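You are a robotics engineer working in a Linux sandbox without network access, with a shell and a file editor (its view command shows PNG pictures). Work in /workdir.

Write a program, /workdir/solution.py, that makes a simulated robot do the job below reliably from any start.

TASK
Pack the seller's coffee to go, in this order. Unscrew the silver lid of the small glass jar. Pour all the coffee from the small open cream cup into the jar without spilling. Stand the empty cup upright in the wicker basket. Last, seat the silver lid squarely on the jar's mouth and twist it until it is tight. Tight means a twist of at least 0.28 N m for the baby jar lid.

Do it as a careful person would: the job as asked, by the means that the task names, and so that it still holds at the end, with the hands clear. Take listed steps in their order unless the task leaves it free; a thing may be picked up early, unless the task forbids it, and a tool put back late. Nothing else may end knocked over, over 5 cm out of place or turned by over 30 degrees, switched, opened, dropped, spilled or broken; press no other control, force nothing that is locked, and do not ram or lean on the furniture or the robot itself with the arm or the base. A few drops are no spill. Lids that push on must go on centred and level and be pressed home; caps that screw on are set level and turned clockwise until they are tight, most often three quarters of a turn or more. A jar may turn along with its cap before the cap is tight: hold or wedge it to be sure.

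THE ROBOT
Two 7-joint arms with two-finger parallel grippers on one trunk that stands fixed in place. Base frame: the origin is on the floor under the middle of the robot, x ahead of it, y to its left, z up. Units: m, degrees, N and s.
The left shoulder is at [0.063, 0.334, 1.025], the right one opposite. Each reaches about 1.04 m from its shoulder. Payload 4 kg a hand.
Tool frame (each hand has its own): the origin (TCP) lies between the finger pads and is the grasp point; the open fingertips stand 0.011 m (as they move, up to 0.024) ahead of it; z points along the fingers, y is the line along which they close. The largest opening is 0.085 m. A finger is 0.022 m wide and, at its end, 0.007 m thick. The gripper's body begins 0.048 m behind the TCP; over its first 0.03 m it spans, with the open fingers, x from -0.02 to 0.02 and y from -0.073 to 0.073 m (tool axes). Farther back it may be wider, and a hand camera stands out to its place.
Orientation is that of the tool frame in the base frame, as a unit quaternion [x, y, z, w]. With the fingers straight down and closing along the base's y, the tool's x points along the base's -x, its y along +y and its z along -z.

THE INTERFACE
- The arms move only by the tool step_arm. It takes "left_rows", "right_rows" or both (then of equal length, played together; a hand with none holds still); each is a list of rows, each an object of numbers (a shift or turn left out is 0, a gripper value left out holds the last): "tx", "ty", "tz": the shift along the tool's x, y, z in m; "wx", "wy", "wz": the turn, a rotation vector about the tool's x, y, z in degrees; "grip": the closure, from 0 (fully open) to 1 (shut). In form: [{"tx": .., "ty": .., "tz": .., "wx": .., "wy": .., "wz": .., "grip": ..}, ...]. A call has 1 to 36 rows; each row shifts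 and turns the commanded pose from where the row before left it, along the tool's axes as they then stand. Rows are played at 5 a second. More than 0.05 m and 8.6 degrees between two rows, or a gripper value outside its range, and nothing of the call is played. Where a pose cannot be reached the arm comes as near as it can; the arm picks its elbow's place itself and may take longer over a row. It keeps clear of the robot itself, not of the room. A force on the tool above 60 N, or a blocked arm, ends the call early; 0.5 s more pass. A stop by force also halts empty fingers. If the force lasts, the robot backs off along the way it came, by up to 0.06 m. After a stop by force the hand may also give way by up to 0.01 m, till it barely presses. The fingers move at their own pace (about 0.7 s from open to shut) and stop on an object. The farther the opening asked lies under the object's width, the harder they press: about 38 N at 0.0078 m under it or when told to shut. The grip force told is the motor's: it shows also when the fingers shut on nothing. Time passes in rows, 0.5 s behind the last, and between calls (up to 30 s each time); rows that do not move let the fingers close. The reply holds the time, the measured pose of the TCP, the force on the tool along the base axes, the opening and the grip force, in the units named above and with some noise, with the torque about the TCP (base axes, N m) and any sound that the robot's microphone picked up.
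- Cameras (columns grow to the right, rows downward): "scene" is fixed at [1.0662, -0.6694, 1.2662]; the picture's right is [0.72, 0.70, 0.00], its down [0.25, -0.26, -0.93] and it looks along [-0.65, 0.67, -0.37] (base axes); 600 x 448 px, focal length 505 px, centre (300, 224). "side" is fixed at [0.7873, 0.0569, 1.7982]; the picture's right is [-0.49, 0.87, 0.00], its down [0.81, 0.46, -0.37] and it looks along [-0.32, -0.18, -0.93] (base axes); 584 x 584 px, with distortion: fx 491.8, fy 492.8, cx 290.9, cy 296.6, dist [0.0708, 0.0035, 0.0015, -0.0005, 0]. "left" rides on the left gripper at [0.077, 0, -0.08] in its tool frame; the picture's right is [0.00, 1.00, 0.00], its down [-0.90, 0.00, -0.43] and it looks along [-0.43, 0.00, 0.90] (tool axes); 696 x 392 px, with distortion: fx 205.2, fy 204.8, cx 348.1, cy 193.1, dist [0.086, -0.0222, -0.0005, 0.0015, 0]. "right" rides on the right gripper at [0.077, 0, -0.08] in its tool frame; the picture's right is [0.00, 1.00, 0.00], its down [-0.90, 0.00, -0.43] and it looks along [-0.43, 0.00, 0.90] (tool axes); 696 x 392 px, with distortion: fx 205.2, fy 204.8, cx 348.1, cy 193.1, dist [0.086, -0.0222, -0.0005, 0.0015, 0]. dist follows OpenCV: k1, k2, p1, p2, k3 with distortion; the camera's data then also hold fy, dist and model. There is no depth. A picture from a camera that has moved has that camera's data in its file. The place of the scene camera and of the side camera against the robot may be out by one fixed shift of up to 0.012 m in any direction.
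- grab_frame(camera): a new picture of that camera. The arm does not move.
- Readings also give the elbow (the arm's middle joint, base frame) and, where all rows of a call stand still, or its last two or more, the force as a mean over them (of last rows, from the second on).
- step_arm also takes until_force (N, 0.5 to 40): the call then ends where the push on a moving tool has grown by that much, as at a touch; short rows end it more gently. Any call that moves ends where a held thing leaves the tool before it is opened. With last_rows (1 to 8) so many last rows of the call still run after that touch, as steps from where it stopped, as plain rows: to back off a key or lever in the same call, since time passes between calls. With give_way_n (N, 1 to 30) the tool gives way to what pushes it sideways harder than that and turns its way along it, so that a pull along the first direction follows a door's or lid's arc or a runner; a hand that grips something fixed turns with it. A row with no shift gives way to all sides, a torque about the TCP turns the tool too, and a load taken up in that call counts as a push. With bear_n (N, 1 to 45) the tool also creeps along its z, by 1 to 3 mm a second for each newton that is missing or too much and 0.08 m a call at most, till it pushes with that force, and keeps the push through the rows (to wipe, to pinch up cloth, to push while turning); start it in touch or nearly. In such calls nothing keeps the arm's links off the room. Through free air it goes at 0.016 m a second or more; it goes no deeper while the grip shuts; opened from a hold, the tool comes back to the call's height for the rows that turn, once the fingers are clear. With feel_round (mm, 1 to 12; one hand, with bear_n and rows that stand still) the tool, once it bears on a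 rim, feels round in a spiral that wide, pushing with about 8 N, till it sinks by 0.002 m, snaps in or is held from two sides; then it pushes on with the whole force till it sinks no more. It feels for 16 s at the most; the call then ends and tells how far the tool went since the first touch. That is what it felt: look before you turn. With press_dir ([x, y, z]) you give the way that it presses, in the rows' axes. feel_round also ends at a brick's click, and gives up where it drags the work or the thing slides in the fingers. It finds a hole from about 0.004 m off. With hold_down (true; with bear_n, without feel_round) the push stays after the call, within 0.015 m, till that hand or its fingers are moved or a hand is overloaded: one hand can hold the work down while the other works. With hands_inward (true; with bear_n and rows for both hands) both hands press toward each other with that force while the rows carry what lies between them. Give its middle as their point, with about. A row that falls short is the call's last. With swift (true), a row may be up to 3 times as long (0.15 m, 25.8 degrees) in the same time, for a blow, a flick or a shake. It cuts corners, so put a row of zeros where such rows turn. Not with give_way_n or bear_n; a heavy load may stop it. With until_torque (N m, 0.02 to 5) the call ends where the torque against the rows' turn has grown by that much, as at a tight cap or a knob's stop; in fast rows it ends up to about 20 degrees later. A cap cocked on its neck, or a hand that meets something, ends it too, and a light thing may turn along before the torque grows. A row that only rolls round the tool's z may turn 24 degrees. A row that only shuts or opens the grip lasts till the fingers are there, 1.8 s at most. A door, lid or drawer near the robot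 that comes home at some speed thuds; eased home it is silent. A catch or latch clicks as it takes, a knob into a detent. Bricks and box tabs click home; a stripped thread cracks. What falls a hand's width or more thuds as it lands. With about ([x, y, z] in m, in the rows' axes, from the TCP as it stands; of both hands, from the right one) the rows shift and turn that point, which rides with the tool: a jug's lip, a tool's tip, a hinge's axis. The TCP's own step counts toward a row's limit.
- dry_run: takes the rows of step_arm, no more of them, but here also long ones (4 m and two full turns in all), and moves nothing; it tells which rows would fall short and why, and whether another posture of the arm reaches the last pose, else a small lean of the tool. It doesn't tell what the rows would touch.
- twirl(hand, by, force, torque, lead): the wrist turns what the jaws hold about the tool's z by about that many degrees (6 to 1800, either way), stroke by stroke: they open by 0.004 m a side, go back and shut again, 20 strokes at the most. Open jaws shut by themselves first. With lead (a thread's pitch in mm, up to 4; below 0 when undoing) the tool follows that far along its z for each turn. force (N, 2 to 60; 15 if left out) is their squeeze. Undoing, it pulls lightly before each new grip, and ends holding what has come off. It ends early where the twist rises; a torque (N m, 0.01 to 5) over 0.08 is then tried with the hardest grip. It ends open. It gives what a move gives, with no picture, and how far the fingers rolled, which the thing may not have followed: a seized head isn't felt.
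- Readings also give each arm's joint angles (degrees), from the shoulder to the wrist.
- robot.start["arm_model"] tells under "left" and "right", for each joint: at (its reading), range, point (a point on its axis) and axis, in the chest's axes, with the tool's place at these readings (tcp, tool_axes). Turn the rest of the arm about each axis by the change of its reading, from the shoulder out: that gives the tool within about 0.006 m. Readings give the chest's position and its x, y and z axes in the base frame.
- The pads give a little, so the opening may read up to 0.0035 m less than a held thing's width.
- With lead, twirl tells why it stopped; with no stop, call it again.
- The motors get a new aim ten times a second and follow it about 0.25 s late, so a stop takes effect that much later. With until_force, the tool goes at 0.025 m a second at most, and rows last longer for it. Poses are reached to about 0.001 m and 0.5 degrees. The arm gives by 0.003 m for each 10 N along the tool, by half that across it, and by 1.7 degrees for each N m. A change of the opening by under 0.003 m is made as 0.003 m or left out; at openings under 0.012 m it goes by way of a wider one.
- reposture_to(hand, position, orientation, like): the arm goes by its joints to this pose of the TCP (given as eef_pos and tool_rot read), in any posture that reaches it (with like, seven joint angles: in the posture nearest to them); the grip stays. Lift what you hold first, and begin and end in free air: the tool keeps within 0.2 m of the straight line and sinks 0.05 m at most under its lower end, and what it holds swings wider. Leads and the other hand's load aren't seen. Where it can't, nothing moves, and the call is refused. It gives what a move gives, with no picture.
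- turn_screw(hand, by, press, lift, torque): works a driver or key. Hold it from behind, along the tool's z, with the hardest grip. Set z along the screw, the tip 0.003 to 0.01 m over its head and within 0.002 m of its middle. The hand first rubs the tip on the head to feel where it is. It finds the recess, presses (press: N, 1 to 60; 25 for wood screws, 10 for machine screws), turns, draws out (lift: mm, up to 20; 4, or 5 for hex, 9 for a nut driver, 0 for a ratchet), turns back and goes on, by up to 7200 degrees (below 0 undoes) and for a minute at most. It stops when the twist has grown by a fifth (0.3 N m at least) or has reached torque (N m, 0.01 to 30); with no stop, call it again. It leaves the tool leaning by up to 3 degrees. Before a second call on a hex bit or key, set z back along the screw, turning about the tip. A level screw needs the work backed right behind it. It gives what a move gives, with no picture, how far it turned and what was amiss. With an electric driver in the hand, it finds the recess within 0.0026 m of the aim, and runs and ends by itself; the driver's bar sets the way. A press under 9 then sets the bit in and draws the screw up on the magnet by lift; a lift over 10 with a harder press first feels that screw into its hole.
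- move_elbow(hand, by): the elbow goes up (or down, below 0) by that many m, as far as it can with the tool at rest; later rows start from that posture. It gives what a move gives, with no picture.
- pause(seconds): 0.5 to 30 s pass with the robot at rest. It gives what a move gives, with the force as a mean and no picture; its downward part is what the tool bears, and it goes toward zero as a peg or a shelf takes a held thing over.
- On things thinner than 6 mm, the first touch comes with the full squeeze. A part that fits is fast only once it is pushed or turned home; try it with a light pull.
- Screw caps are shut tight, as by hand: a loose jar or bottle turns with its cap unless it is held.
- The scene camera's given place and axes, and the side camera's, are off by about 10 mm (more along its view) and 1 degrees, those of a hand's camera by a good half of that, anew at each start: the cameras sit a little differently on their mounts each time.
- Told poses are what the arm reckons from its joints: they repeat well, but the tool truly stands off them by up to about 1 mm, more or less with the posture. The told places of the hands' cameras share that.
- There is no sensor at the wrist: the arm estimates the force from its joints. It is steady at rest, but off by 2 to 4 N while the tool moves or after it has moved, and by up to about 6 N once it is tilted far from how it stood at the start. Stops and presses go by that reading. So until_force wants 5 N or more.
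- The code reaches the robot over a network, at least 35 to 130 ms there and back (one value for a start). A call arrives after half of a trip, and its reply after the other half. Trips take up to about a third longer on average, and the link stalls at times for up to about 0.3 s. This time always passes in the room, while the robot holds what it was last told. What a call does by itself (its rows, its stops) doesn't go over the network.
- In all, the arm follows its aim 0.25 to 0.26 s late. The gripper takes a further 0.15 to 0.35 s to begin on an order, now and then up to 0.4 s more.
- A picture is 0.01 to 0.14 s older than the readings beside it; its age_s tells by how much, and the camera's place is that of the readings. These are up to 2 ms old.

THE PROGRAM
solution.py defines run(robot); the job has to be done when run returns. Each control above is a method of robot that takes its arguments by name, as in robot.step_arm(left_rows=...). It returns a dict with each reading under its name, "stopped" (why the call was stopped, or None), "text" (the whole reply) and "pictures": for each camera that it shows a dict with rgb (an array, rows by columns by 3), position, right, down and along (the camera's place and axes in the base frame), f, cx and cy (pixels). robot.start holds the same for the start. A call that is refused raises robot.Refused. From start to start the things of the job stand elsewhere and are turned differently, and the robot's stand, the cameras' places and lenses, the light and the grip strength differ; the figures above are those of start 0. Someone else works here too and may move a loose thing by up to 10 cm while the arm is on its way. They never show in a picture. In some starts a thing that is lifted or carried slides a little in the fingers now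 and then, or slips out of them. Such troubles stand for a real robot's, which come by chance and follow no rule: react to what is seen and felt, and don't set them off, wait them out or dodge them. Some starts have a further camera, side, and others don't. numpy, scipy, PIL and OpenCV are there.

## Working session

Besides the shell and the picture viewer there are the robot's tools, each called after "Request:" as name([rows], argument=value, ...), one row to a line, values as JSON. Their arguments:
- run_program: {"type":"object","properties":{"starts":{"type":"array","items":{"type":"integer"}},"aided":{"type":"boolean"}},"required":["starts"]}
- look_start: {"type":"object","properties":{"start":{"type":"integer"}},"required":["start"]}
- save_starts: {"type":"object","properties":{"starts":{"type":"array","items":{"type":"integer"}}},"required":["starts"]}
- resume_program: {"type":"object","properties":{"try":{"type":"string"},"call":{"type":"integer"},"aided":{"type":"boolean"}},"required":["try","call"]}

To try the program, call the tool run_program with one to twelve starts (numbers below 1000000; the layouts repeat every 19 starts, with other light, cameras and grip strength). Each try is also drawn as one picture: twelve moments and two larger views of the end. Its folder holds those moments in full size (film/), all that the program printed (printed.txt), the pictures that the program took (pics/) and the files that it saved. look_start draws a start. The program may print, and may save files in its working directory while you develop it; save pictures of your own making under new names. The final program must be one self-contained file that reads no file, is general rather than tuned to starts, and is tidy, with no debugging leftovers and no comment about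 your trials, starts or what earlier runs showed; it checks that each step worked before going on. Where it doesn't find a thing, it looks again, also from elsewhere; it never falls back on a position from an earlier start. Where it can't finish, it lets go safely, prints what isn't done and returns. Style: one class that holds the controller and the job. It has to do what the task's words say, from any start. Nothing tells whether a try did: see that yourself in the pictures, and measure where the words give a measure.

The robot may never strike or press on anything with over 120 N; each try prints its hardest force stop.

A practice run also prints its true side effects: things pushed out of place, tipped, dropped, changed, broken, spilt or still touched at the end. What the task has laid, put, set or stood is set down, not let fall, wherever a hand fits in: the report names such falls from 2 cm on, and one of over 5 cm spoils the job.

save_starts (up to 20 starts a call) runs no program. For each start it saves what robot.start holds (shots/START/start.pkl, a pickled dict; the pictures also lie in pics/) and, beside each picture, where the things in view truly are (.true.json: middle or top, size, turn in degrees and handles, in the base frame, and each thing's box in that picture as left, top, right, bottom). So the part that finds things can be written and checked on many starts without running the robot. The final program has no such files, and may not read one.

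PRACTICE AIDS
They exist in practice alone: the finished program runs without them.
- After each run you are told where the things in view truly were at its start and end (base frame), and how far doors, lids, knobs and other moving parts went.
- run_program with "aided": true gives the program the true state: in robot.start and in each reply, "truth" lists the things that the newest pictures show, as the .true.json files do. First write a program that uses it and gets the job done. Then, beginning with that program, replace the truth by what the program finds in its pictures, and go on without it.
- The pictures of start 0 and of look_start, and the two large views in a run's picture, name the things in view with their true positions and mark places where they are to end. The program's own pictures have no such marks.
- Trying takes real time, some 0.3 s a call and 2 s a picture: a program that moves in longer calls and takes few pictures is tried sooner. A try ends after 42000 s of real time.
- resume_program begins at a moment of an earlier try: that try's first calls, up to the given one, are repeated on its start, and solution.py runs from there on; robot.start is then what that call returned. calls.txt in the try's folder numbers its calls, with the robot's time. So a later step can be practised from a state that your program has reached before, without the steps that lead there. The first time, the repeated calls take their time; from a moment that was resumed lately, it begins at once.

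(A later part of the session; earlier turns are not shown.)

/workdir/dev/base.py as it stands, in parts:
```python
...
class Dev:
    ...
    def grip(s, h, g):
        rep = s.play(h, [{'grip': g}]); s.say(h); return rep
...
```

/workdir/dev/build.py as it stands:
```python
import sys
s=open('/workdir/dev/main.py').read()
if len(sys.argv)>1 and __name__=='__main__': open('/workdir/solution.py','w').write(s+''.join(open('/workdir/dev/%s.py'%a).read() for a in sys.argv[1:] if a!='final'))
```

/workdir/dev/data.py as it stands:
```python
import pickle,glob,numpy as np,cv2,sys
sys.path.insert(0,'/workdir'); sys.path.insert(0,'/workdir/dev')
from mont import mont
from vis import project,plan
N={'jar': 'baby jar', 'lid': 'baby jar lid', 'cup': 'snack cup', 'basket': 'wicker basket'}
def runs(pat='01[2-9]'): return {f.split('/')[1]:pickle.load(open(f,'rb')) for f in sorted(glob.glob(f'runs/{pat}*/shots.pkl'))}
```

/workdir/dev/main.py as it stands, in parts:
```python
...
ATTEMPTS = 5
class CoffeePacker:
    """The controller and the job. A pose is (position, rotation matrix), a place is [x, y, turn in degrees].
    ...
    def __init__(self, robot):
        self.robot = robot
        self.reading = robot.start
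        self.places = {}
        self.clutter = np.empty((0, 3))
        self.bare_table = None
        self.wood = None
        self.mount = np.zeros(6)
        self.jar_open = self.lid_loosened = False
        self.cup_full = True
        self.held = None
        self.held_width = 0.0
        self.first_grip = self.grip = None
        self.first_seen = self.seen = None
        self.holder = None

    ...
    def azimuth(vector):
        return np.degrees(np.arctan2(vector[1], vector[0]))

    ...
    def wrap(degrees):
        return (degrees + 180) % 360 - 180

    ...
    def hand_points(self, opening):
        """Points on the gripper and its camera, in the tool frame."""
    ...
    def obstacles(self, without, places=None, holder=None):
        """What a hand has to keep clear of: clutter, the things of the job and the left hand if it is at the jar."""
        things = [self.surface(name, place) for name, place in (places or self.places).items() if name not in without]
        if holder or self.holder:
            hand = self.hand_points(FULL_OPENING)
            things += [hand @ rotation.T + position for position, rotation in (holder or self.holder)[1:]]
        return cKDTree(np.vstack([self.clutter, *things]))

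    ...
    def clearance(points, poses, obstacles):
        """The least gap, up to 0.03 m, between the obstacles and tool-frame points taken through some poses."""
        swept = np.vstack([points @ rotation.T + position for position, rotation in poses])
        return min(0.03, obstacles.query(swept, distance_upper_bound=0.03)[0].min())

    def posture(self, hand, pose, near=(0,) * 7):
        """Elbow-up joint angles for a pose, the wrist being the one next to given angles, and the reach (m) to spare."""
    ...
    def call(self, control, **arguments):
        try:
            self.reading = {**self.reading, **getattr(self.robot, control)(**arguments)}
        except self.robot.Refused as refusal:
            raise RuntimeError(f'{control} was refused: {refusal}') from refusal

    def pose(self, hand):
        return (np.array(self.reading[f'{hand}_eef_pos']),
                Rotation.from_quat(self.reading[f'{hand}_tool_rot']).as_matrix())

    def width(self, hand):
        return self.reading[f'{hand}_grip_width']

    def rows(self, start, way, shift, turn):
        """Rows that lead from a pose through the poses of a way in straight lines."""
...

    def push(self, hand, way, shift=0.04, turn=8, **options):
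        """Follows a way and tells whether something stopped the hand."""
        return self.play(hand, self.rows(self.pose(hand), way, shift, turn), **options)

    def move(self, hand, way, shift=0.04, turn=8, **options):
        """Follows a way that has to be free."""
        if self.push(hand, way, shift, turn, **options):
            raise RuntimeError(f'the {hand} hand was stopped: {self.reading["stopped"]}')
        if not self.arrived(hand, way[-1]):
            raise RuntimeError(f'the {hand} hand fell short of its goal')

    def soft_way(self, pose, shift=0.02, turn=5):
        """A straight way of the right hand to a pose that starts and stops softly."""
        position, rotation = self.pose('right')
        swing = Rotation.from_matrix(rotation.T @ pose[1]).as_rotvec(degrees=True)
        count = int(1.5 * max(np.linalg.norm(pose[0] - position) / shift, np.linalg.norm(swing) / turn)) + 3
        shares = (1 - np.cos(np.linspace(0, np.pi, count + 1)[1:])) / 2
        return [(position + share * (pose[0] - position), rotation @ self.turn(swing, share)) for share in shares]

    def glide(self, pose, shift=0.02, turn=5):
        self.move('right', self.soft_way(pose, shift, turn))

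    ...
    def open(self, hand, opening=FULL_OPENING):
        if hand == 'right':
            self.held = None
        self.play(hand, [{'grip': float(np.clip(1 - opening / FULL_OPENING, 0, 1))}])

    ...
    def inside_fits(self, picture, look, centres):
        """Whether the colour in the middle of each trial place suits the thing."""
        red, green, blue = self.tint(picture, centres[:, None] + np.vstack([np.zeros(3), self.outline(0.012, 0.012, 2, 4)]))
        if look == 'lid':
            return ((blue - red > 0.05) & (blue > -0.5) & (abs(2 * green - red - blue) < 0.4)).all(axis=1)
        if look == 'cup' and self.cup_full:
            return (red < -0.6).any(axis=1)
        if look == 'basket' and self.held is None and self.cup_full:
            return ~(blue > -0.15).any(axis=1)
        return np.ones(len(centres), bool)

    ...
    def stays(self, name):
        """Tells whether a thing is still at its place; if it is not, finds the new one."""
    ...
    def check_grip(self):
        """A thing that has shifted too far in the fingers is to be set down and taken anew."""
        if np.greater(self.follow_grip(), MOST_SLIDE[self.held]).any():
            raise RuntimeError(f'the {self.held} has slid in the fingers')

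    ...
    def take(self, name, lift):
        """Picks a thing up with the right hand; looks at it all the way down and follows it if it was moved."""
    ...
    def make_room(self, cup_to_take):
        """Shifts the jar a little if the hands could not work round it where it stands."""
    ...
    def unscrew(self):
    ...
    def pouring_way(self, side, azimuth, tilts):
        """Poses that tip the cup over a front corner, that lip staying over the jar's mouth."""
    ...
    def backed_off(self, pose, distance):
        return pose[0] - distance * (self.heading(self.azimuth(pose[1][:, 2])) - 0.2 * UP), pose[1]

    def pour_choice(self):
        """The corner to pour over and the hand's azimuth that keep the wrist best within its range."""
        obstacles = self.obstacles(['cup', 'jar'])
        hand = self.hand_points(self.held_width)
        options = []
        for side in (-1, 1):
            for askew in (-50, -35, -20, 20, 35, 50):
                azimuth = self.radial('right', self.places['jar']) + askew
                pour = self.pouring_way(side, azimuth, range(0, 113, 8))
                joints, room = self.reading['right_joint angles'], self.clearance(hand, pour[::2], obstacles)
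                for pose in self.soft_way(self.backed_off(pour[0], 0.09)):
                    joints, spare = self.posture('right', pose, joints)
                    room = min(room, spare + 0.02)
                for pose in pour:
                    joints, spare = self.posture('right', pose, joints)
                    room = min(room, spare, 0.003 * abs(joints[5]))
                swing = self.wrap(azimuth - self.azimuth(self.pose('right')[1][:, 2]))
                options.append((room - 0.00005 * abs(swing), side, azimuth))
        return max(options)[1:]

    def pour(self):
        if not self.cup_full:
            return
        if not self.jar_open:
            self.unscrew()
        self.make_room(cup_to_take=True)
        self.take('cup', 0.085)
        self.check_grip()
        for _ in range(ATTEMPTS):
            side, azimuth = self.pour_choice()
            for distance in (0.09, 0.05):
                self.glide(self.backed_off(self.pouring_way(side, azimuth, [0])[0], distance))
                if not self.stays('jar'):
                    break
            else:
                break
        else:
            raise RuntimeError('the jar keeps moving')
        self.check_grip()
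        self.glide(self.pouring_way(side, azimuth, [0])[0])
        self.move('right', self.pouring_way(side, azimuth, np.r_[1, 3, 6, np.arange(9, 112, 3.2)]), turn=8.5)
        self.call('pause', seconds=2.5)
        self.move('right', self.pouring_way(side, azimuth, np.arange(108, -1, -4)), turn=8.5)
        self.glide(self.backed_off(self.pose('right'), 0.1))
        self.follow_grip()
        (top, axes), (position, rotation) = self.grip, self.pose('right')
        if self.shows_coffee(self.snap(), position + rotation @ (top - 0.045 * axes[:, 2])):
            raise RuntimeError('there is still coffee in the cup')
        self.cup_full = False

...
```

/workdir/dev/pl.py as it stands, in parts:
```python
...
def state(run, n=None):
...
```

```bash
cd /workdir && cat dev/spy.py dev/lg.sh; cat dev/fault.py; python3 dev/build.py spy
```

```text
import pickle, traceback, time
class Spy(CoffeePacker):
    def __init__(s, robot):
        super().__init__(robot); s.shots = []; s.n = 0; s.logf = open('log.txt', 'w'); s.truth = {}; s.slid = []
    def log(s, *a, show=False):
        print(*a, file=s.logf, flush=True)
        if show: print(*a)
    def who(s):
        return '>'.join(f.name for f in traceback.extract_stack()[-9:-2] if f.name not in ('run', 'work', 'call', 'play', 'push', '<module>', 'main', '_run_code', '_run_module_as_main', 'move', 'attempt'))
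    def call(s, control, **a):
        try: super().call(control, **a)
        finally: s.n += 1
        r = s.reading
        h = 'left' if 'left_rows' in a or a.get('hand') == 'left' else 'right'
        ex = ' / '.join(l for l in r['text'].split('\n') if l and not l.startswith(('left_', 'right_', 'chest', 't:', 'left joints', 'right joints')))
        if control != 'grab_frame':
            s.log(s.n, '%.1f' % r['t'], s.who(), h[0], r[h + '_eef_pos'], 'q', np.round(r[h + '_joint angles']).astype(int).tolist(), 'F', r[h + '_contact_force'], 'Tz', r['right_ft_torque'][2], r['left_ft_torque'][2], 'w', r[h + '_grip_width'], r[h + '_finger_force'], ex[:200])
            if ex and 'as much as was asked' not in ex: print(s.n, s.who(), ex[:110])
        else:
            s.shots.append(dict(tag=s.who(), n=s.n, pic=dict(r['pictures']['right']), places=dict(s.places), held=s.held, open=s.jar_open, full=s.cup_full, grip=s.grip, mount=s.mount, wood=s.wood, state={k: v for k, v in r.items() if k not in ('pictures', 'text', 'truth')}))
        for t in (r.get('truth') or []):
            if isinstance(t, dict) and 'centre' in t and 'yaw' in t and 'tilt' in t:
                o = s.truth.get(t['name']); s.truth[t['name']] = t
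                if not o or np.linalg.norm(np.subtract(o['centre'], t['centre'])) > 0.002 or o['tilt'] != t['tilt']: s.log('      TRUE', t['name'], t['centre'], t['yaw'], t['tilt'])
        if control == 'grab_frame': s.shots[-1]['truth'] = dict(s.truth)
    def search(s, picture, look, height, place, span=0.0):
        t0 = time.process_time(); m, p = super().search(picture, look, height, place, span)
        s.log('     see', s.n, '#%d' % (len(s.shots) - 1), look, height, 'span', span, '%.2f' % m, np.round(p, 4).tolist(), '%.1fs' % (time.process_time() - t0)); return m, p
    def stays(s, name):
        old = s.places[name]; ok = super().stays(name)
        if not ok: s.log('MOVED', name, np.round(old, 3), np.round(s.places[name], 3), 'call', s.n, s.who(), show=True)
        return ok
    def calibrate(s, sightings):
        r = super().calibrate(sightings); s.log('   calib', len(sightings), np.round(r[0], 4), r[1], r[2]); return r
    def follow_grip(s):
        r = super().follow_grip(); d = (s.grip[0] - s.first_grip[0]) * 1e3
        s.log('   in hand', s.held, s.n, np.round(d, 1), 'tilt %.1f' % r[1]); s.slid.append('%s%.0f/%.0f' % (s.held[0], r[0] * 1e3, r[1]))
        return r
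    def tighten(s, azimuth):
        r = super().tighten(azimuth); s.log('turn', r, show=True); return r
    def let_go(s):
        s.log('LET GO', s.n, traceback.format_exc()); print('  at call', s.n); super().let_go()
def run(robot):
    a = Spy(robot)
    try: a.work()
    finally: print('t=%.0f' % a.reading['t'], a.n, ' '.join(a.slid)); pickle.dump(a.shots, open('shots.pkl', 'wb'))
#!/bin/bash
# usage: lg.sh run from to  -> log lines between call numbers
awk -v a=$2 -v b=$3 '/^[0-9]+ /{n=$1} n>=a && n<=b' runs/$1/log.txt | grep -v 'File "\|^    [a-z~^]\|^     *[~^]\|Traceback\|^$' | grep -v "TRUE" | sed 's/stopped in row/STOP/; s/(right hand): the force on the tool changed by as much as was asked.*//; s/ Tz [-0-9.]* [-0-9.]*//' | cut -c1-${4:-170}

class Fault(Spy):
    def __init__(s, robot):
        super().__init__(robot)
        s.rng = np.random.default_rng(int(robot.start['pictures']['scene']['rgb'].sum()))
        s.lies = {}; s.todo = set(FAULTS[s.rng.integers(len(FAULTS))]); print('faults', sorted(s.todo))
    def lie(s, key, name, k):
        if key not in s.todo: return
        s.todo.discard(key)
        for _ in range(200):
            place = s.places[name] + s.rng.uniform(0.03, 0.1) * s.heading(s.rng.uniform(0, 360))
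            if s.obstacles([name]).query(s.surface(name, place))[0].min() > 0.02 and place[0] > 0.5: break
        s.log('LIE', key, 'for', k, 'looks', np.round(place - s.places[name], 3), 'call', s.n, show=True)
        s.places[name] = place; s.lies[name] = k
    def sight(s, picture, name, spans):
        if s.lies.get(name, 0) > 0: s.lies[name] -= 1; return True
        return super().sight(picture, name, spans)
    def hold_jar(s):
        s.lie('hold1' if s.cup_full else 'hold2', 'jar', s.rng.integers(0, 3)); return super().hold_jar()
    def take(s, name, lift):
        s.lie('take_' + name, name, s.rng.integers(0, 3)); super().take(name, lift)
        if name == 'cup': s.lie('pour', 'jar', s.rng.integers(0, 2))
    def stow_cup(s):
        s.lie('basket', 'basket', s.rng.integers(0, 2)); super().stow_cup()
    def play(s, hand, rows, **o):
        w = s.who() + '>' + traceback.extract_stack()[-4].name
        key = None
        if s.held == 'lid' and 'unscrew' in w and 'put_aside' in w: key, at = 'drop_lid1', s.rng.integers(0, len(rows))
        elif s.held == 'lid' and 'seat_lid' in w: key, at = 'drop_lid2', s.rng.integers(0, len(rows))
        elif s.held == 'lid' and 'shut_jar' in w and 'take' in w: key, at = 'drop_lid3', s.rng.integers(3, 7)
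        elif s.held == 'cup' and s.cup_full and 'take' in w: key, at = 'drop_cup1', 2
        elif s.held == 'cup' and not s.cup_full and 'stow' in w and 'glide' in w: key, at = 'drop_cup2', s.rng.integers(0, len(rows))
        if key in s.todo:
            s.todo.discard(key); s.log('DROP', key, at, len(rows), 'call', s.n, show=True)
            rows = rows[:at] + [{'grip': 0.2}, {'grip': 1.0}]
        return super().play(hand, rows, **o)
FAULTS = [['hold1', 'take_cup', 'pour', 'basket', 'hold2', 'take_lid'], ['drop_lid1', 'drop_cup1', 'drop_lid2'], ['drop_lid3', 'hold1', 'pour', 'basket', 'take_lid']]
def run(robot):
    a = Fault(robot)
    try: a.work()
    finally: print('t=%.0f' % a.reading['t'], a.n, ' '.join(a.slid)); pickle.dump(a.shots, open('shots.pkl', 'wb'))
```

Request:
run_program(starts=[105])

```text
start 105: the program ran to its end; ended at 313 s after 164 calls; force stops 0; side effects: none; picture: runs/023_start105/film.png
truly, at the start (base frame, m): baby jar middle [0.68, -0.1, 0.831], turned 180.0 degrees; snack cup middle [0.576, -0.353, 0.826], turned -92.0 degrees; wicker basket top [0.621, 0.17, 0.807], turned 88.0 degrees; wicker basket middle [0.621, 0.17, 0.841], turned 88.0 degrees; baby jar lid middle [0.68, -0.1, 0.858], turned 180.0 degrees
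truly, at the end (base frame, m): baby jar middle [0.677, -0.101, 0.831], turned -176.0 degrees; snack cup middle [0.572, -0.168, 0.826], turned -72.0 degrees; wicker basket top [0.621, 0.17, 0.807], turned 88.0 degrees; wicker basket middle [0.621, 0.17, 0.841], turned 88.0 degrees; scale power switch middle [0.814, 0.102, 0.822], slid to 0.0 (shut 0.0, open 0.008); coin middle [0.81, 0.2, 0.801], turned 180.0 degrees; coin middle [0.81, 0.245, 0.801], turned -110.0 degrees; kitchen scale tare button middle [0.814, -0.02, 0.819], slid to -0.0 (shut 0.0, open 0.002)
truly, parts that move: pepper-labeled shaker flap turns from 0 (shut) to 120 (open) degrees: -0 at the start, -0 to -0 on the way, -0 at the end; salt-labeled shaker flap turns from 0 (shut) to 120 (open) degrees: -0 at the start, -0 to -0 on the way, -0 at the end; kitchen scale tare button slides from 0 (shut) to 2 (open) mm: -0 at the start, -0 to -0 on the way, -0 at the end; scale power switch slides from 0 (shut) to 8 (open) mm: 0 at the start, 0 to 0 on the way, 0 at the end; dial turns from 0 (shut) to 355 (open) degrees: 0 at the start, 0 to 0 on the way, 0 at the end
83 pour right hand out of reach, approached as far as the arm can: row 36 (row 36: joint 7 at its end (1 is at the sho
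Trouble: the right hand fell short of its goal.
  at call 83
Trouble: the cup is nowhere to be seen.
  at call 111
Trouble: the cup is nowhere to be seen.
  at call 128
Trouble: the cup is nowhere to be seen.
  at call 145
Trouble: the cup is nowhere to be seen.
  at call 162
Not done: pouring the coffee, standing the cup in the basket, screwing the lid on tight.
t=313 164 l1/1 l3/1 c1/5 c1/5 c3/4 c1/6
```

```bash
cd /workdir && bash dev/lg.sh 023_start105 66 100 420; cat dev/pl.py | head -60; python3 - <<'E'
import pickle,glob
f=sorted(glob.glob('shots/*/start.pkl'))[0]
d=pickle.load(open(f,'rb'))
for j in d['arm_model']['right']['joints'] if 'joints' in d['arm_model']['right'] else [d['arm_model']['right']]: print(j)
E
```

```text
66 140.3 pour>take>open r [0.5757, -0.3536, 0.9494] q [-5, 16, -2, 122, -6, 4, 7] F [0.7, -2.0, 1.2] w 0.0816 0.1 
     see 67 #18 cup 0.052 span 0 1.00 [0.5759, -0.3533, 88.1349] 0.1s
68 143.3 pour>take r [0.5767, -0.3536, 0.8948] q [-6, 24, -4, 126, -6, -8, 7] F [-0.1, -1.2, 2.5] w 0.0816 0.1 
     see 69 #19 cup 0.052 span 0 1.00 [0.5764, -0.3531, 88.0564] 0.1s
70 144.8 pour>take r [0.5756, -0.3526, 0.8735] q [-6, 27, -4, 128, -5, -12, 7] F [0.5, -1.1, 1.2] w 0.0816 0.0 
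     see 71 #20 cup 0.052 span 0 1.00 [0.5764, -0.3532, 87.9996] 0.1s
72 147.3 pour>take r [0.5775, -0.3535, 0.8288] q [-7, 34, -5, 129, -4, -21, 7] F [0.1, 0.0, 0.2] w 0.0816 0.0 
73 149.2 pour>take>shut_on r [0.5774, -0.3535, 0.8291] q [-7, 34, -5, 129, -4, -21, 7] F [0.0, -0.3, 0.3] w 0.0619 44.1 
75 152.5 pour>take>glide r [0.5771, -0.3531, 0.9141] q [-5, 21, -3, 125, -6, -4, 7] F [-0.2, -1.3, -1.1] w 0.0619 44.4 
   in hand cup 76 [-0.3  0.6 -1.1] tilt 4.8
77 159.0 pour>glide r [0.5912, -0.0163, 0.9205] q [78, 56, 68, 80, -27, 53, -49] F [-1.2, -2.0, -0.8] w 0.0619 44.0 
     see 78 #23 neck 0.0482 span 0 1.00 [0.6769, -0.1014, 0.0] 0.0s
79 160.6 pour>glide r [0.6247, -0.0339, 0.912] q [73, 58, 66, 78, -28, 52, -47] F [-0.7, -0.4, -0.7] w 0.0619 43.9 
     see 80 #24 neck 0.0482 span 0 1.00 [0.6767, -0.1016, 0.0] 0.0s
   in hand cup 81 [-0.2  0.9 -0.9] tilt 5.3
82 162.7 pour>glide r [0.6674, -0.0582, 0.9017] q [66, 59, 64, 74, -29, 51, -44] F [1.1, -1.8, -0.8] w 0.0619 44.2 
83 170.4 pour r [0.6964, -0.106, 0.925] q [77, 119, 125, 90, -77, 51, -176] F [0.5, -1.5, 1.5] w 0.0619 43.5 right hand out of reach, approached as far as the arm can: row 36 (row 36: joint 7 at its end (1 is at the shoulder); short by 0.002 m and 3.0 degrees)
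RuntimeError: the right hand fell short of its goal
84 171.4 let_go>let_go>rise r [0.697, -0.1076, 0.9503] q [77, 116, 125, 91, -77, 51, -172] F [-0.1, -1.0, -0.3] w 0.0619 43.8 
   in hand cup 85 [-0.8  1.4  1.9] tilt 4.3
86 179.4 let_go>let_go>put_aside>glide r [0.5753, -0.1668, 0.9498] q [65, 76, 116, 116, -98, 96, 69] F [0.6, -1.2, 0.6] w 0.0619 43.7 
87 180.4 let_go>let_go>put_aside>glide r [0.5748, -0.1666, 0.9497] q [65, 76, 116, 116, -98, 96, 70] F [-0.8, -0.5, 1.4] w 0.0619 43.2 
88 182.8 let_go>let_go>put_aside>glide r [0.5746, -0.1672, 0.8657] q [65, 84, 108, 122, -108, 93, 73] F [-1.1, -1.4, 0.4] w 0.0619 43.8 
   in hand cup 89 [-0.2  0.7 -0.7] tilt 5.6
90 184.2 let_go>let_go>put_aside>put r [0.575, -0.168, 0.8489] q [64, 86, 107, 121, -109, 93, 72] F [0.0, -0.3, 0.1] w 0.0619 43.8 
91 187.4 let_go>let_go>put_aside>put r [0.5752, -0.1667, 0.8301] q [64, 87, 104, 121, -111, 92, 72] F [-1.5, -1.5, 0.2] w 0.0619 43.3 STOP 13 
92 188.6 let_go>let_go>put_aside>put>open r [0.5752, -0.1667, 0.8301] q [64, 87, 104, 121, -111, 92, 72] F [-0.9, -1.6, -0.5] w 0.0775 0.1 
93 190.2 let_go>let_go>put_aside>put r [0.5746, -0.1669, 0.8807] q [64, 82, 110, 119, -104, 94, 71] F [0.6, -0.9, -1.2] w 0.0775 0.0 
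94 191.3 let_go>let_go>put_aside>put>rise r [0.5753, -0.1661, 0.95] q [65, 75, 116, 114, -96, 96, 67] F [-1.5, -0.4, -1.6] w 0.0775 0.1 
95 192.5 let_go>let_go>open r [0.5754, -0.1664, 0.9488] q [65, 75, 116, 114, -96, 96, 67] F [0.1, -0.6, -0.7] w 0.0852 0.1 
96 193.2 let_go>let_go>open r [0.5754, -0.1664, 0.9489] q [65, 75, 116, 114, -96, 96, 67] F [0.0, -0.4, -0.8] w 0.0852 0.1 
97 199.4 look_round>travel r [0.6439, -0.1136, 0.9635] q [20, 30, 0, 87, 0, 37, 1] F [-1.1, -0.2, -0.2] w 0.0852 0.1 
     see 98 #28 lid 0.065 span 0.13 0.42 [0.6726, -0.2195, 0.0] 0.2s
     see 98 #28 neck 0.0482 span 0.13 0.79 [0.6774, -0.1009, 0.0] 0.2s
     see 99 #29 neck 0.0482 span 0.13 0.82 [0.6773, -0.1009, 0.0] 0.2s
100 201.3 look_round>find>travel r [0.5438, -0.179, 0.9649] q [16, 16, -1, 110, -1, 28, 2] F [-0.9, -0.5, 0.3] w 0.0852 0.1 
     see 101 #30 cup 0.052 span 0.13 0.30 [0.466, -0.1406, 0.0] 0.3s
from data import *
import main, time
class Rb: start={}
def state(run, n=None):
    sh=pickle.load(open(f'runs/{run}/shots.pkl','rb'))
    a=main.CoffeePacker(Rb)
    i=next(i for i,s in enumerate(sh) if not s['tag'].startswith('survey'))
    s=sh[i]; a.wood=s['wood']; a.mount=s['mount']; a.places=dict(s['places']); a.reading=s['state']
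    views=[x for x in sh[:i] if x['tag']=='survey>snap']
    a.map_table([a.prepare(x['pic']) for x in views[-6:]])
    return a,sh
{'at': [10.83, 1.89, -0.69, 78.48, -0.09, 99.59, 168.3], 'range': [[-175.0, 175.0], [-126.0, 126.0], [-175.0, 175.0], [2.0, 145.0], [-175.0, 175.0], [-117.0, 117.0], [-175.0, 175.0]], 'point': [[0.06, -0.33, -0.1284], [0.061, -0.3353, 0.0], [0.069, -0.3402, 0.2103], [0.0746, -0.3327, 0.4205], [0.2747, -0.2854, 0.4554], [0.377, -0.2644, 0.4731], [0.377, -0.2639, 0.3057]], 'axis': [[0.0, 0.0, 1.0], [-0.188, 0.9822, 0.0], [-0.0324, -0.0062, -0.9995], [-0.1997, 0.9799, 0.0004], [-0.9661, -0.1969, -0.1673], [-0.2, 0.9798, 0.0019], [-0.0003, -0.002, 1.0]], 'slides': [False, False, False, False, False, False, False], 'tcp': [0.377, -0.2636, 0.1636], 'tool_axes': [[-1.0, 0.0028, -0.0003], [0.0028, 1.0, 0.002], [0.0003, 0.002, -1.0]]}
```

```bash
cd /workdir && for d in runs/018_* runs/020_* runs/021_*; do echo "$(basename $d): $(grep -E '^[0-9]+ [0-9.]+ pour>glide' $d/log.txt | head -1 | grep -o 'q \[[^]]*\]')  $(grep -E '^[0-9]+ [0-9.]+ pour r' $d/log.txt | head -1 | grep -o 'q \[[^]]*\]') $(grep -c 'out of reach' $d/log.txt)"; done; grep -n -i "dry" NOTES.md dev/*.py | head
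```

```text
018_start70: q [44, 27, -8, 112, 67, 40, -113]  q [42, 56, -10, 111, 122, 82, -26] 0
018_start71: q [-18, 24, -32, 125, -78, 8, 109]  q [18, 56, 17, 124, -146, 93, 30] 0
018_start72: q [44, 24, 1, 118, 75, 19, -101]  q [31, 56, -19, 116, 148, 83, -23] 2
018_start73: q [-29, 24, -41, 126, -55, 5, 87]  q [11, 53, 14, 128, -144, 89, 33] 0
018_start74: q [28, 18, -4, 127, 84, 21, -111]  q [18, 57, -21, 126, 147, 95, -28] 0
018_start75: q [11, 26, -3, 108, -40, 23, 66]  q [18, 56, 10, 113, -147, 80, 29] 0
018_start76: q [87, 35, 64, 120, -6, 17, -47]  q [90, 97, 86, 119, 22, -15, 19] 0
018_start77: q [44, 32, -10, 103, 57, 54, -118]  q [44, 57, -9, 100, 101, 83, -17] 0
020_start78: q [29, 18, -4, 127, 82, 21, -109]  q [17, 55, -22, 128, 148, 92, -28] 0
020_start79: q [-3, 27, -8, 112, -59, 34, 107]  q [6, 55, 4, 110, -120, 79, 27] 0
020_start80: q [39, 23, -2, 119, 66, 36, -113]  q [37, 55, -8, 117, 121, 84, -31] 0
020_start81: q [-9, 21, -22, 124, -75, 12, 104]  q [17, 55, 16, 124, -146, 90, 30] 0
020_start82: q [7, 26, -7, 113, -61, 18, 88]  q [23, 56, 17, 113, -147, 80, 23] 0
020_start83: q [-12, 22, -22, 127, -100, 15, 132]  q [-17, 57, -31, 124, -145, 62, 62] 0
020_start84: q [-41, 39, -58, 114, 5, 18, 50]  q [-45, 100, -86, 112, -30, -12, -8] 0
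020_start85: q [82, 47, 61, 99, -20, 30, -38]  q [75, 69, 52, 105, -69, -33, -143] 0
020_start86: q [85, 50, 68, 100, -31, 31, -29]  q [86, 97, 89, 105, -129, 10, -107] 0
020_start87: q [40, 18, 9, 128, 86, 18, -115]  q [20, 56, -18, 128, 147, 94, -30] 0
020_start88: q [-15, 20, -23, 126, -73, 13, 103]  q [13, 54, 17, 128, -144, 92, 31] 0
020_start91: q [0, 35, -2, 95, -49, 51, 109]  q [3, 60, 0, 92, -99, 77, 13] 0
021_start92: q [-18, 30, -20, 108, -43, 28, 90]  q [7, 54, 10, 127, -143, 89, 36] 0
021_start93: q [37, 31, -1, 102, 51, 50, -113]  q [18, 57, -21, 126, 148, 95, -28] 0
021_start94: q [14, 20, 0, 117, -44, 22, 70]  q [22, 53, 15, 113, -146, 74, 27] 1
021_start95: q [73, 23, 53, 130, -15, 2, -15]  q [80, 84, 74, 130, -9, -47, 62] 0
021_start96: q [45, 35, -12, 96, 55, 55, -112]  q [44, 58, -7, 98, 102, 82, -17] 0
021_start97: q [-47, 34, -57, 121, 30, 8, 13]  q [-48, 103, -86, 124, 175, 40, 64] 0
dev/e1.py:23:    rep = robot.dry_run(right_rows=d.rows(p0, R0, [(np.array([jar[0], jar[1], 0.87]), R0)], 0.01)); print(rep['text'])
dev/e1.py:28:        rep = robot.dry_run(right_rows=[{'wz': 5 * sg}] * 36); print(rep['text'])
```

```bash
cd /workdir && cat > dev/e_elbow.py <<'E'

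import pickle
def run(robot):
    sh = pickle.load(open('/workdir/runs/023_start105/shots.pkl', 'rb'))
    s = next(x for x in sh if x['n'] == 78)
    a = CoffeePacker(robot)
    a.places, a.grip, a.held, a.mount, a.wood = s['places'], s['grip'], 'cup', s['mount'], s['wood']
    a.held_width = a.width('right')
    az = a.azimuth(a.pose('right')[1][:, 2])
    def dry():
        for side in (-1, 1):
            way = a.pouring_way(side, az, range(0, 113, 8))
            rep = robot.dry_run(right_rows=a.rows(a.pose('right'), way, 1, 90))
            print(side, {k: v for k, v in rep.items() if k != 'pictures'})
    print(a.reading['right_joint angles'], a.reading['right_elbow'], az, a.pose('right')[0])
    dry()
    a.call('move_elbow', hand='right', by=0.4)
    print(a.reading['text'])
    dry()
E
python3 dev/build.py e_elbow
```

```text
(no output)
```

Request:
resume_program(try="023_start105", call=77)

```text
start 105: the program ran to its end; ended at 162 s after 5 calls; force stops 0; side effects: red cup is still touched; picture: runs/024_start105/film.png
truly, at the start (base frame, m): baby jar middle [0.68, -0.1, 0.831], turned 180.0 degrees; snack cup middle [0.576, -0.353, 0.826], turned -92.0 degrees; wicker basket top [0.621, 0.17, 0.807], turned 88.0 degrees; wicker basket middle [0.621, 0.17, 0.841], turned 88.0 degrees; baby jar lid middle [0.68, -0.1, 0.858], turned 180.0 degrees
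truly, at the end (base frame, m): baby jar middle [0.677, -0.101, 0.831], turned -176.0 degrees; snack cup middle [0.591, -0.016, 0.918], turned -120.0 degrees; wicker basket top [0.621, 0.17, 0.807], turned 88.0 degrees; wicker basket middle [0.621, 0.17, 0.841], turned 88.0 degrees; kitchen scale tare button middle [0.814, -0.02, 0.819], slid to -0.0 (shut 0.0, open 0.002); pepper-labeled shaker flap middle [0.816, -0.128, 0.865], turned to -0.0 degrees (shut 0.0, open 120.0); baby jar lid middle [0.678, -0.244, 0.807], turned 120.0 degrees; scale power switch middle [0.814, 0.102, 0.822], slid to 0.0 (shut 0.0, open 0.008); pepper-labeled shaker middle [0.84, -0.13, 0.83], turned 175.0 degrees; pepper-labeled shaker top middle [0.84, -0.13, 0.858], turned 175.0 degrees; salt-labeled shaker flap middle [0.82, -0.217, 0.865], turned to -0.0 degrees (shut 0.0, open 120.0); coin middle [0.81, 0.2, 0.801], turned 180.0 degrees; salt-labeled shaker top middle [0.84, -0.215, 0.858], turned -176.0 degrees; kitchen scale middle [0.9, 0.035, 0.809], turned -90.0 degrees; salt-labeled shaker middle [0.84, -0.215, 0.83], turned -176.0 degrees; coin middle [0.81, 0.245, 0.801], turned -110.0 degrees
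truly, parts that move: pepper-labeled shaker flap turns from 0 (shut) to 120 (open) degrees: -0 at the start, -0 to -0 on the way, -0 at the end; salt-labeled shaker flap turns from 0 (shut) to 120 (open) degrees: -0 at the start, -0 to -0 on the way, -0 at the end; kitchen scale tare button slides from 0 (shut) to 2 (open) mm: -0 at the start, -0 to -0 on the way, -0 at the end; scale power switch slides from 0 (shut) to 8 (open) mm: 0 at the start, 0 to 0 on the way, 0 at the end; dial turns from 0 (shut) to 355 (open) degrees: 0 at the start, 0 to 0 on the way, 0 at the end
[78.2, 56.3, 67.5, 80.3, -26.6, 52.8, -49.4] [0.1422, 0.014, 1.253] -29.14339950593375 [ 0.5913 -0.0161  0.9204]
-1 {'stopped': None, 'text': "right hand would fall short: row 15 (row 15: the arm would meet the robot's body; short by 0.005 m and 7.0 degrees; another posture of the arm reaches the last pose)", 'right hand would fall short': "row 15 (row 15: the arm would meet the robot's body; short by 0.005 m and 7.0 degrees; another posture of the arm reaches the last pose)"}
1 {'stopped': None, 'text': 'every row is in reach', 'every row is in reach': ''}
t: 162.0
left_eef_pos: [0.3602, 0.5801, 1.1501]
left_tool_rot: [0.961, 0.169, 0.215, -0.039]
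left_contact_force: [-1.2, -0.4, -2.3]
left_ft_torque: [0.05, -0.47, -0.02]
left_grip_width: 0.0852
left_finger_force: 0.0
left_joint angles: [-43.3, -6.1, 5.4, 98.5, -12.3, 65.7, 31.7]
left_elbow: [0.0241, 0.3039, 1.443]
right_eef_pos: [0.592, -0.0159, 0.9209]
right_tool_rot: [0.927, -0.245, 0.275, 0.072]
right_contact_force: [-0.4, -1.5, 0.6]
right_ft_torque: [0.13, 0.21, 0.33]
right_grip_width: 0.0619
right_finger_force: 44.0
right_joint angles: [54.0, 42.2, 15.0, 78.5, 27.1, 53.3, -88.3]
right_elbow: [0.2312, -0.1031, 1.335]
right hand out of reach, approached as far as the arm can: row 1
chest position: [0.0001, -0.0001, 1.0246]
chest axes: [[1.0, 0.0, 0.0], [0.0, 1.0, 0.0], [0.0, 0.0, 1.0]]
-1 {'stopped': None, 'text': 'right hand would fall short: row 15 (row 15: joint 7 at its end (1 is at the shoulder); short by 0.005 m and 6.0 degrees; another posture of the arm reaches the last pose)', 'right hand would fall short': 'row 15 (row 15: joint 7 at its end (1 is at the shoulder); short by 0.005 m and 6.0 degrees; another posture of the arm reaches the last pose)'}
1 {'stopped': None, 'text': 'every row is in reach', 'every row is in reach': ''}
```

View /workdir/runs/024_start105/film.png

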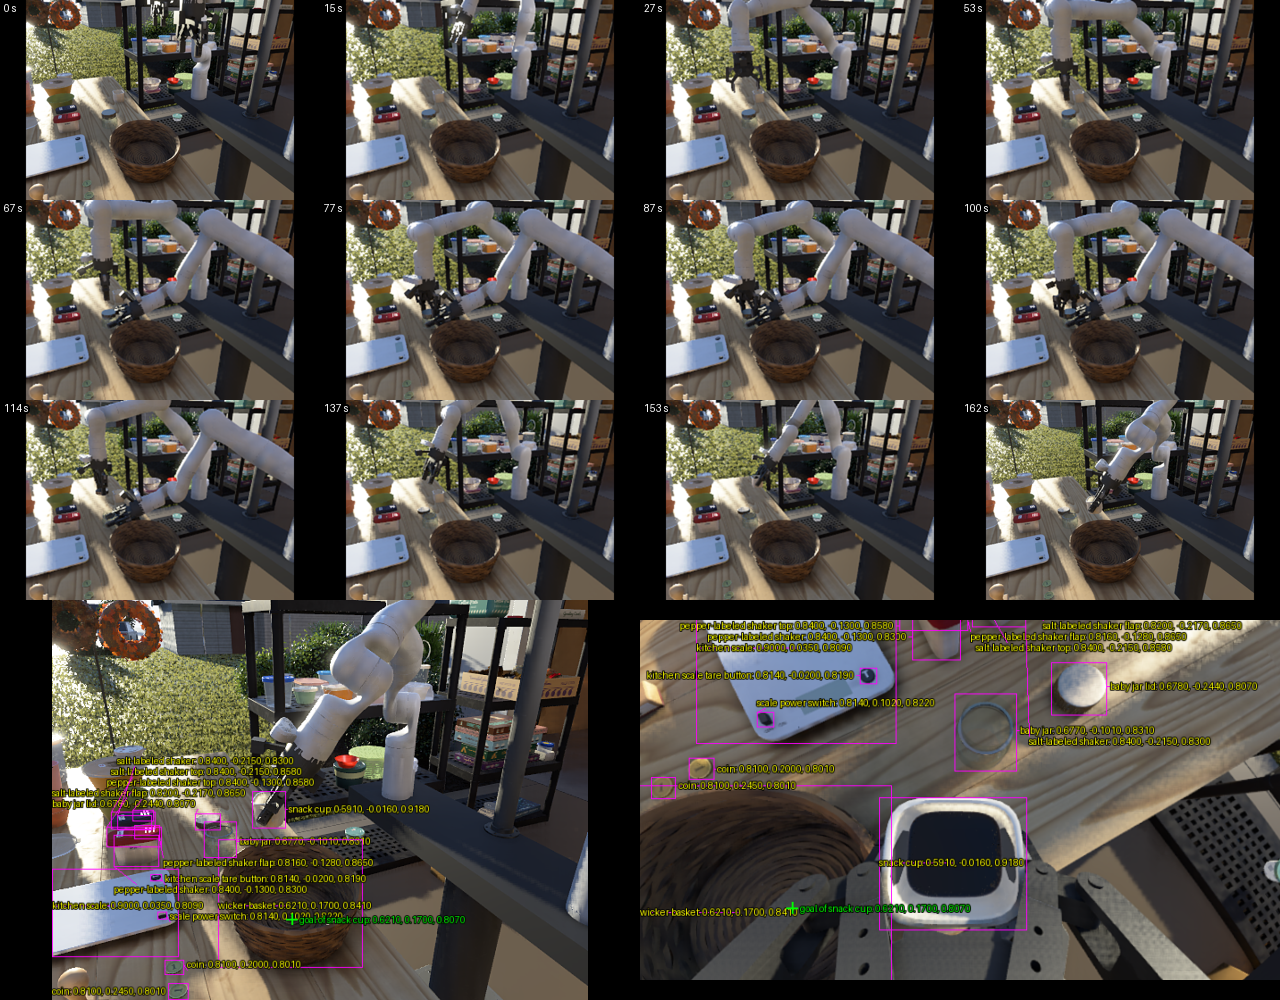

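```bash
cd /workdir; grep -rl "red cup" runs/*/printed.txt runs/*/log.txt shots/*/*.json shots/*/*/*.json start0 2>/dev/null | head; cat shots/*/pics/*.true.json shots/*/*.true.json 2>/dev/null | grep -o '"name": "[^"]*"' | sort | uniq -c | sort -rn | head -60
```

```text
    144 "name": "wicker basket"
     76 "name": "snack cup"
     76 "name": "baby jar"
     60 "name": "baby jar lid"
     20 "name": "scale power switch"
     16 "name": "coin"
     12 "name": "pepper-labeled shaker flap"
      8 "name": "salt-labeled shaker flap"
      8 "name": "kitchen scale tare button"
      4 "name": "salt-labeled shaker top"
      4 "name": "pepper-labeled shaker top"
```

```bash
cd /workdir && python3 - <<'E'
p='dev/main.py'; s=open(p).read()
def rep(a,b):
    global s
    assert s.count(a)==1,(s.count(a),a); s=s.replace(a,b)
rep("""        self.cup_full = True
        self.held = None
""","""        self.cup_full, self.cup_tipped = True, False
        self.held = None
""")
rep("if look == 'cup' and self.cup_full:","if look == 'cup' and not self.cup_tipped:")
rep("""    def push(self, hand, way, shift=0.04, turn=8, **options):
""","""    def in_reach(self, way):
        \"\"\"Whether the right arm can follow a way from the posture that it has now.\"\"\"
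        self.call('dry_run', right_rows=self.rows(self.pose('right'), way, shift=1, turn=90))
        return 'fall short' not in self.reading['text']

    def push(self, hand, way, shift=0.04, turn=8, **options):
""")
a=s.index("    def pour_choice(self):"); b=s.index("        self.glide(self.backed_off(self.pose('right'), 0.1))")
s=s[:a]+'''    def rate_pour(self, side, azimuth):
        """The room (m) round the hand and in the wrist's range for a pour, less a little for the swing to get there."""
        pour = self.pouring_way(side, azimuth, range(0, 113, 8))
        room = self.clearance(self.hand_points(self.held_width), pour[::2], self.obstacles(['cup', 'jar']))
        joints = self.reading['right_joint angles']
        for pose in self.soft_way(self.backed_off(pour[0], 0.09)):
            joints, spare = self.posture('right', pose, joints)
            room = min(room, spare + 0.02)
        for pose in pour:
            joints, spare = self.posture('right', pose, joints)
            room = min(room, spare, 0.003 * abs(joints[5]))
        return room - 0.00005 * abs(self.wrap(azimuth - self.azimuth(self.pose('right')[1][:, 2])))

    def bring_cup_to_jar(self):
        """Takes the cup to the jar in a posture from which it can be tipped; returns the corner and the azimuth."""
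        radial = self.radial('right', self.places['jar'])
        choices = [(side, radial + askew) for side in (-1, 1) for askew in (-50, -35, -20, 20, 35, 50)]
        for _ in range(2 * ATTEMPTS):
            choice = max(choices, key=lambda choice: self.rate_pour(*choice))
            self.glide(self.backed_off(self.pouring_way(*choice, [0])[0], 0.09))
            if abs(self.reading['right_joint angles'][2]) > 30:
                self.call('move_elbow', hand='right', by=0.3)
            if not self.stays('jar'):
                continue
            if not self.in_reach(self.pouring_way(*choice, range(0, 121, 8))):
                choices.remove(choice)
                continue
            self.glide(self.backed_off(self.pouring_way(*choice, [0])[0], 0.05))
            if self.stays('jar'):
                return choice
        raise RuntimeError('the cup cannot be brought over the jar')

    def pour(self):
        if not self.cup_full:
            return
        self.unscrew()
        self.make_room(cup_to_take=True)
        self.take('cup', 0.085)
        self.check_grip()
        side, azimuth = self.bring_cup_to_jar()
        self.check_grip()
        self.glide(self.pouring_way(side, azimuth, [0])[0])
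        self.cup_tipped = True
        self.push('right', self.pouring_way(side, azimuth, np.r_[1, 3, 6, np.arange(9, 112, 3.2)]), turn=8.5)
        self.call('pause', seconds=2.5)
        tilt = np.degrees(np.arccos(np.clip(self.pose('right')[1][2] @ self.grip[1][:, 2], -1, 1)))
        self.move('right', self.pouring_way(side, azimuth, np.r_[np.arange(tilt - 4, 0, -4), 0]), turn=8.5)
'''+s[b:]
open(p,'w').write(s)
E
grep -n "pour_choice" dev/*.py | grep -v main_v; python3 dev/build.py spy && python3 - <<'E'
import sys,time; sys.path.insert(0,'/workdir/dev')
import os; os.chdir('/workdir')
from pl import *
for run in ['023_start105','018_start76','020_start84','020_start85','021_start97','018_start70']:
    a,sh=state(run)
    s=next(x for x in sh if x['held']=='cup' and 'check_grip' in x['tag'])
    a.places,a.grip,a.held,a.reading=s['places'],s['grip'],'cup',s['state']; a.held_width=a.width('right'); a.jar_open=True
    r=a.radial('right',a.places['jar']); t=time.process_time()
    print(run,[(sd,k,round(a.rate_pour(sd,r+k)*1e3)) for sd in (-1,1) for k in (-50,-35,-20,20,35,50)],round(time.process_time()-t,2))
E
```

```text
dev/feas.py:30:            take('cup',.085); a.pour_choice(); a.basket_pose(); res='ok'
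023_start105 [(-1, -50, 29), (-1, -35, 29), (-1, -20, 22), (-1, 20, -117), (-1, 35, -68), (-1, 50, -40), (1, -50, -39), (1, -35, -66), (1, -20, -115), (1, 20, 20), (1, 35, 27), (1, 50, 26)] 0.09
018_start76 [(-1, -50, -250), (-1, -35, -275), (-1, -20, -294), (-1, 20, 27), (-1, 35, 27), (-1, 50, 22), (1, -50, 16), (1, -35, 30), (1, -20, 29), (1, 20, -296), (1, 35, -278), (1, 50, -253)] 0.09
020_start84 [(-1, -50, -248), (-1, -35, -273), (-1, -20, -290), (-1, 20, 24), (-1, 35, 27), (-1, 50, 26), (1, -50, -1), (1, -35, 2), (1, -20, 22), (1, 20, -292), (1, 35, -275), (1, 50, -250)] 0.09
020_start85 [(-1, -50, 29), (-1, -35, 29), (-1, -20, 21), (-1, 20, -118), (-1, 35, -70), (-1, 50, -42), (1, -50, -38), (1, -35, -65), (1, -20, -114), (1, 20, 20), (1, 35, 27), (1, 50, 26)] 0.09
021_start97 [(-1, -50, 0), (-1, -35, 13), (-1, -20, 18), (-1, 20, -103), (-1, 35, -52), (-1, 50, -23), (1, -50, -17), (1, -35, -44), (1, -20, -94), (1, 20, 28), (1, 35, 27), (1, 50, 27)] 0.08
018_start70 [(-1, -50, -240), (-1, -35, -267), (-1, -20, -288), (-1, 20, -471), (-1, 35, -421), (-1, 50, -393), (1, -50, 19), (1, -35, 29), (1, -20, 28), (1, 20, -338), (1, 35, -329), (1, 50, -327)] 0.1
```

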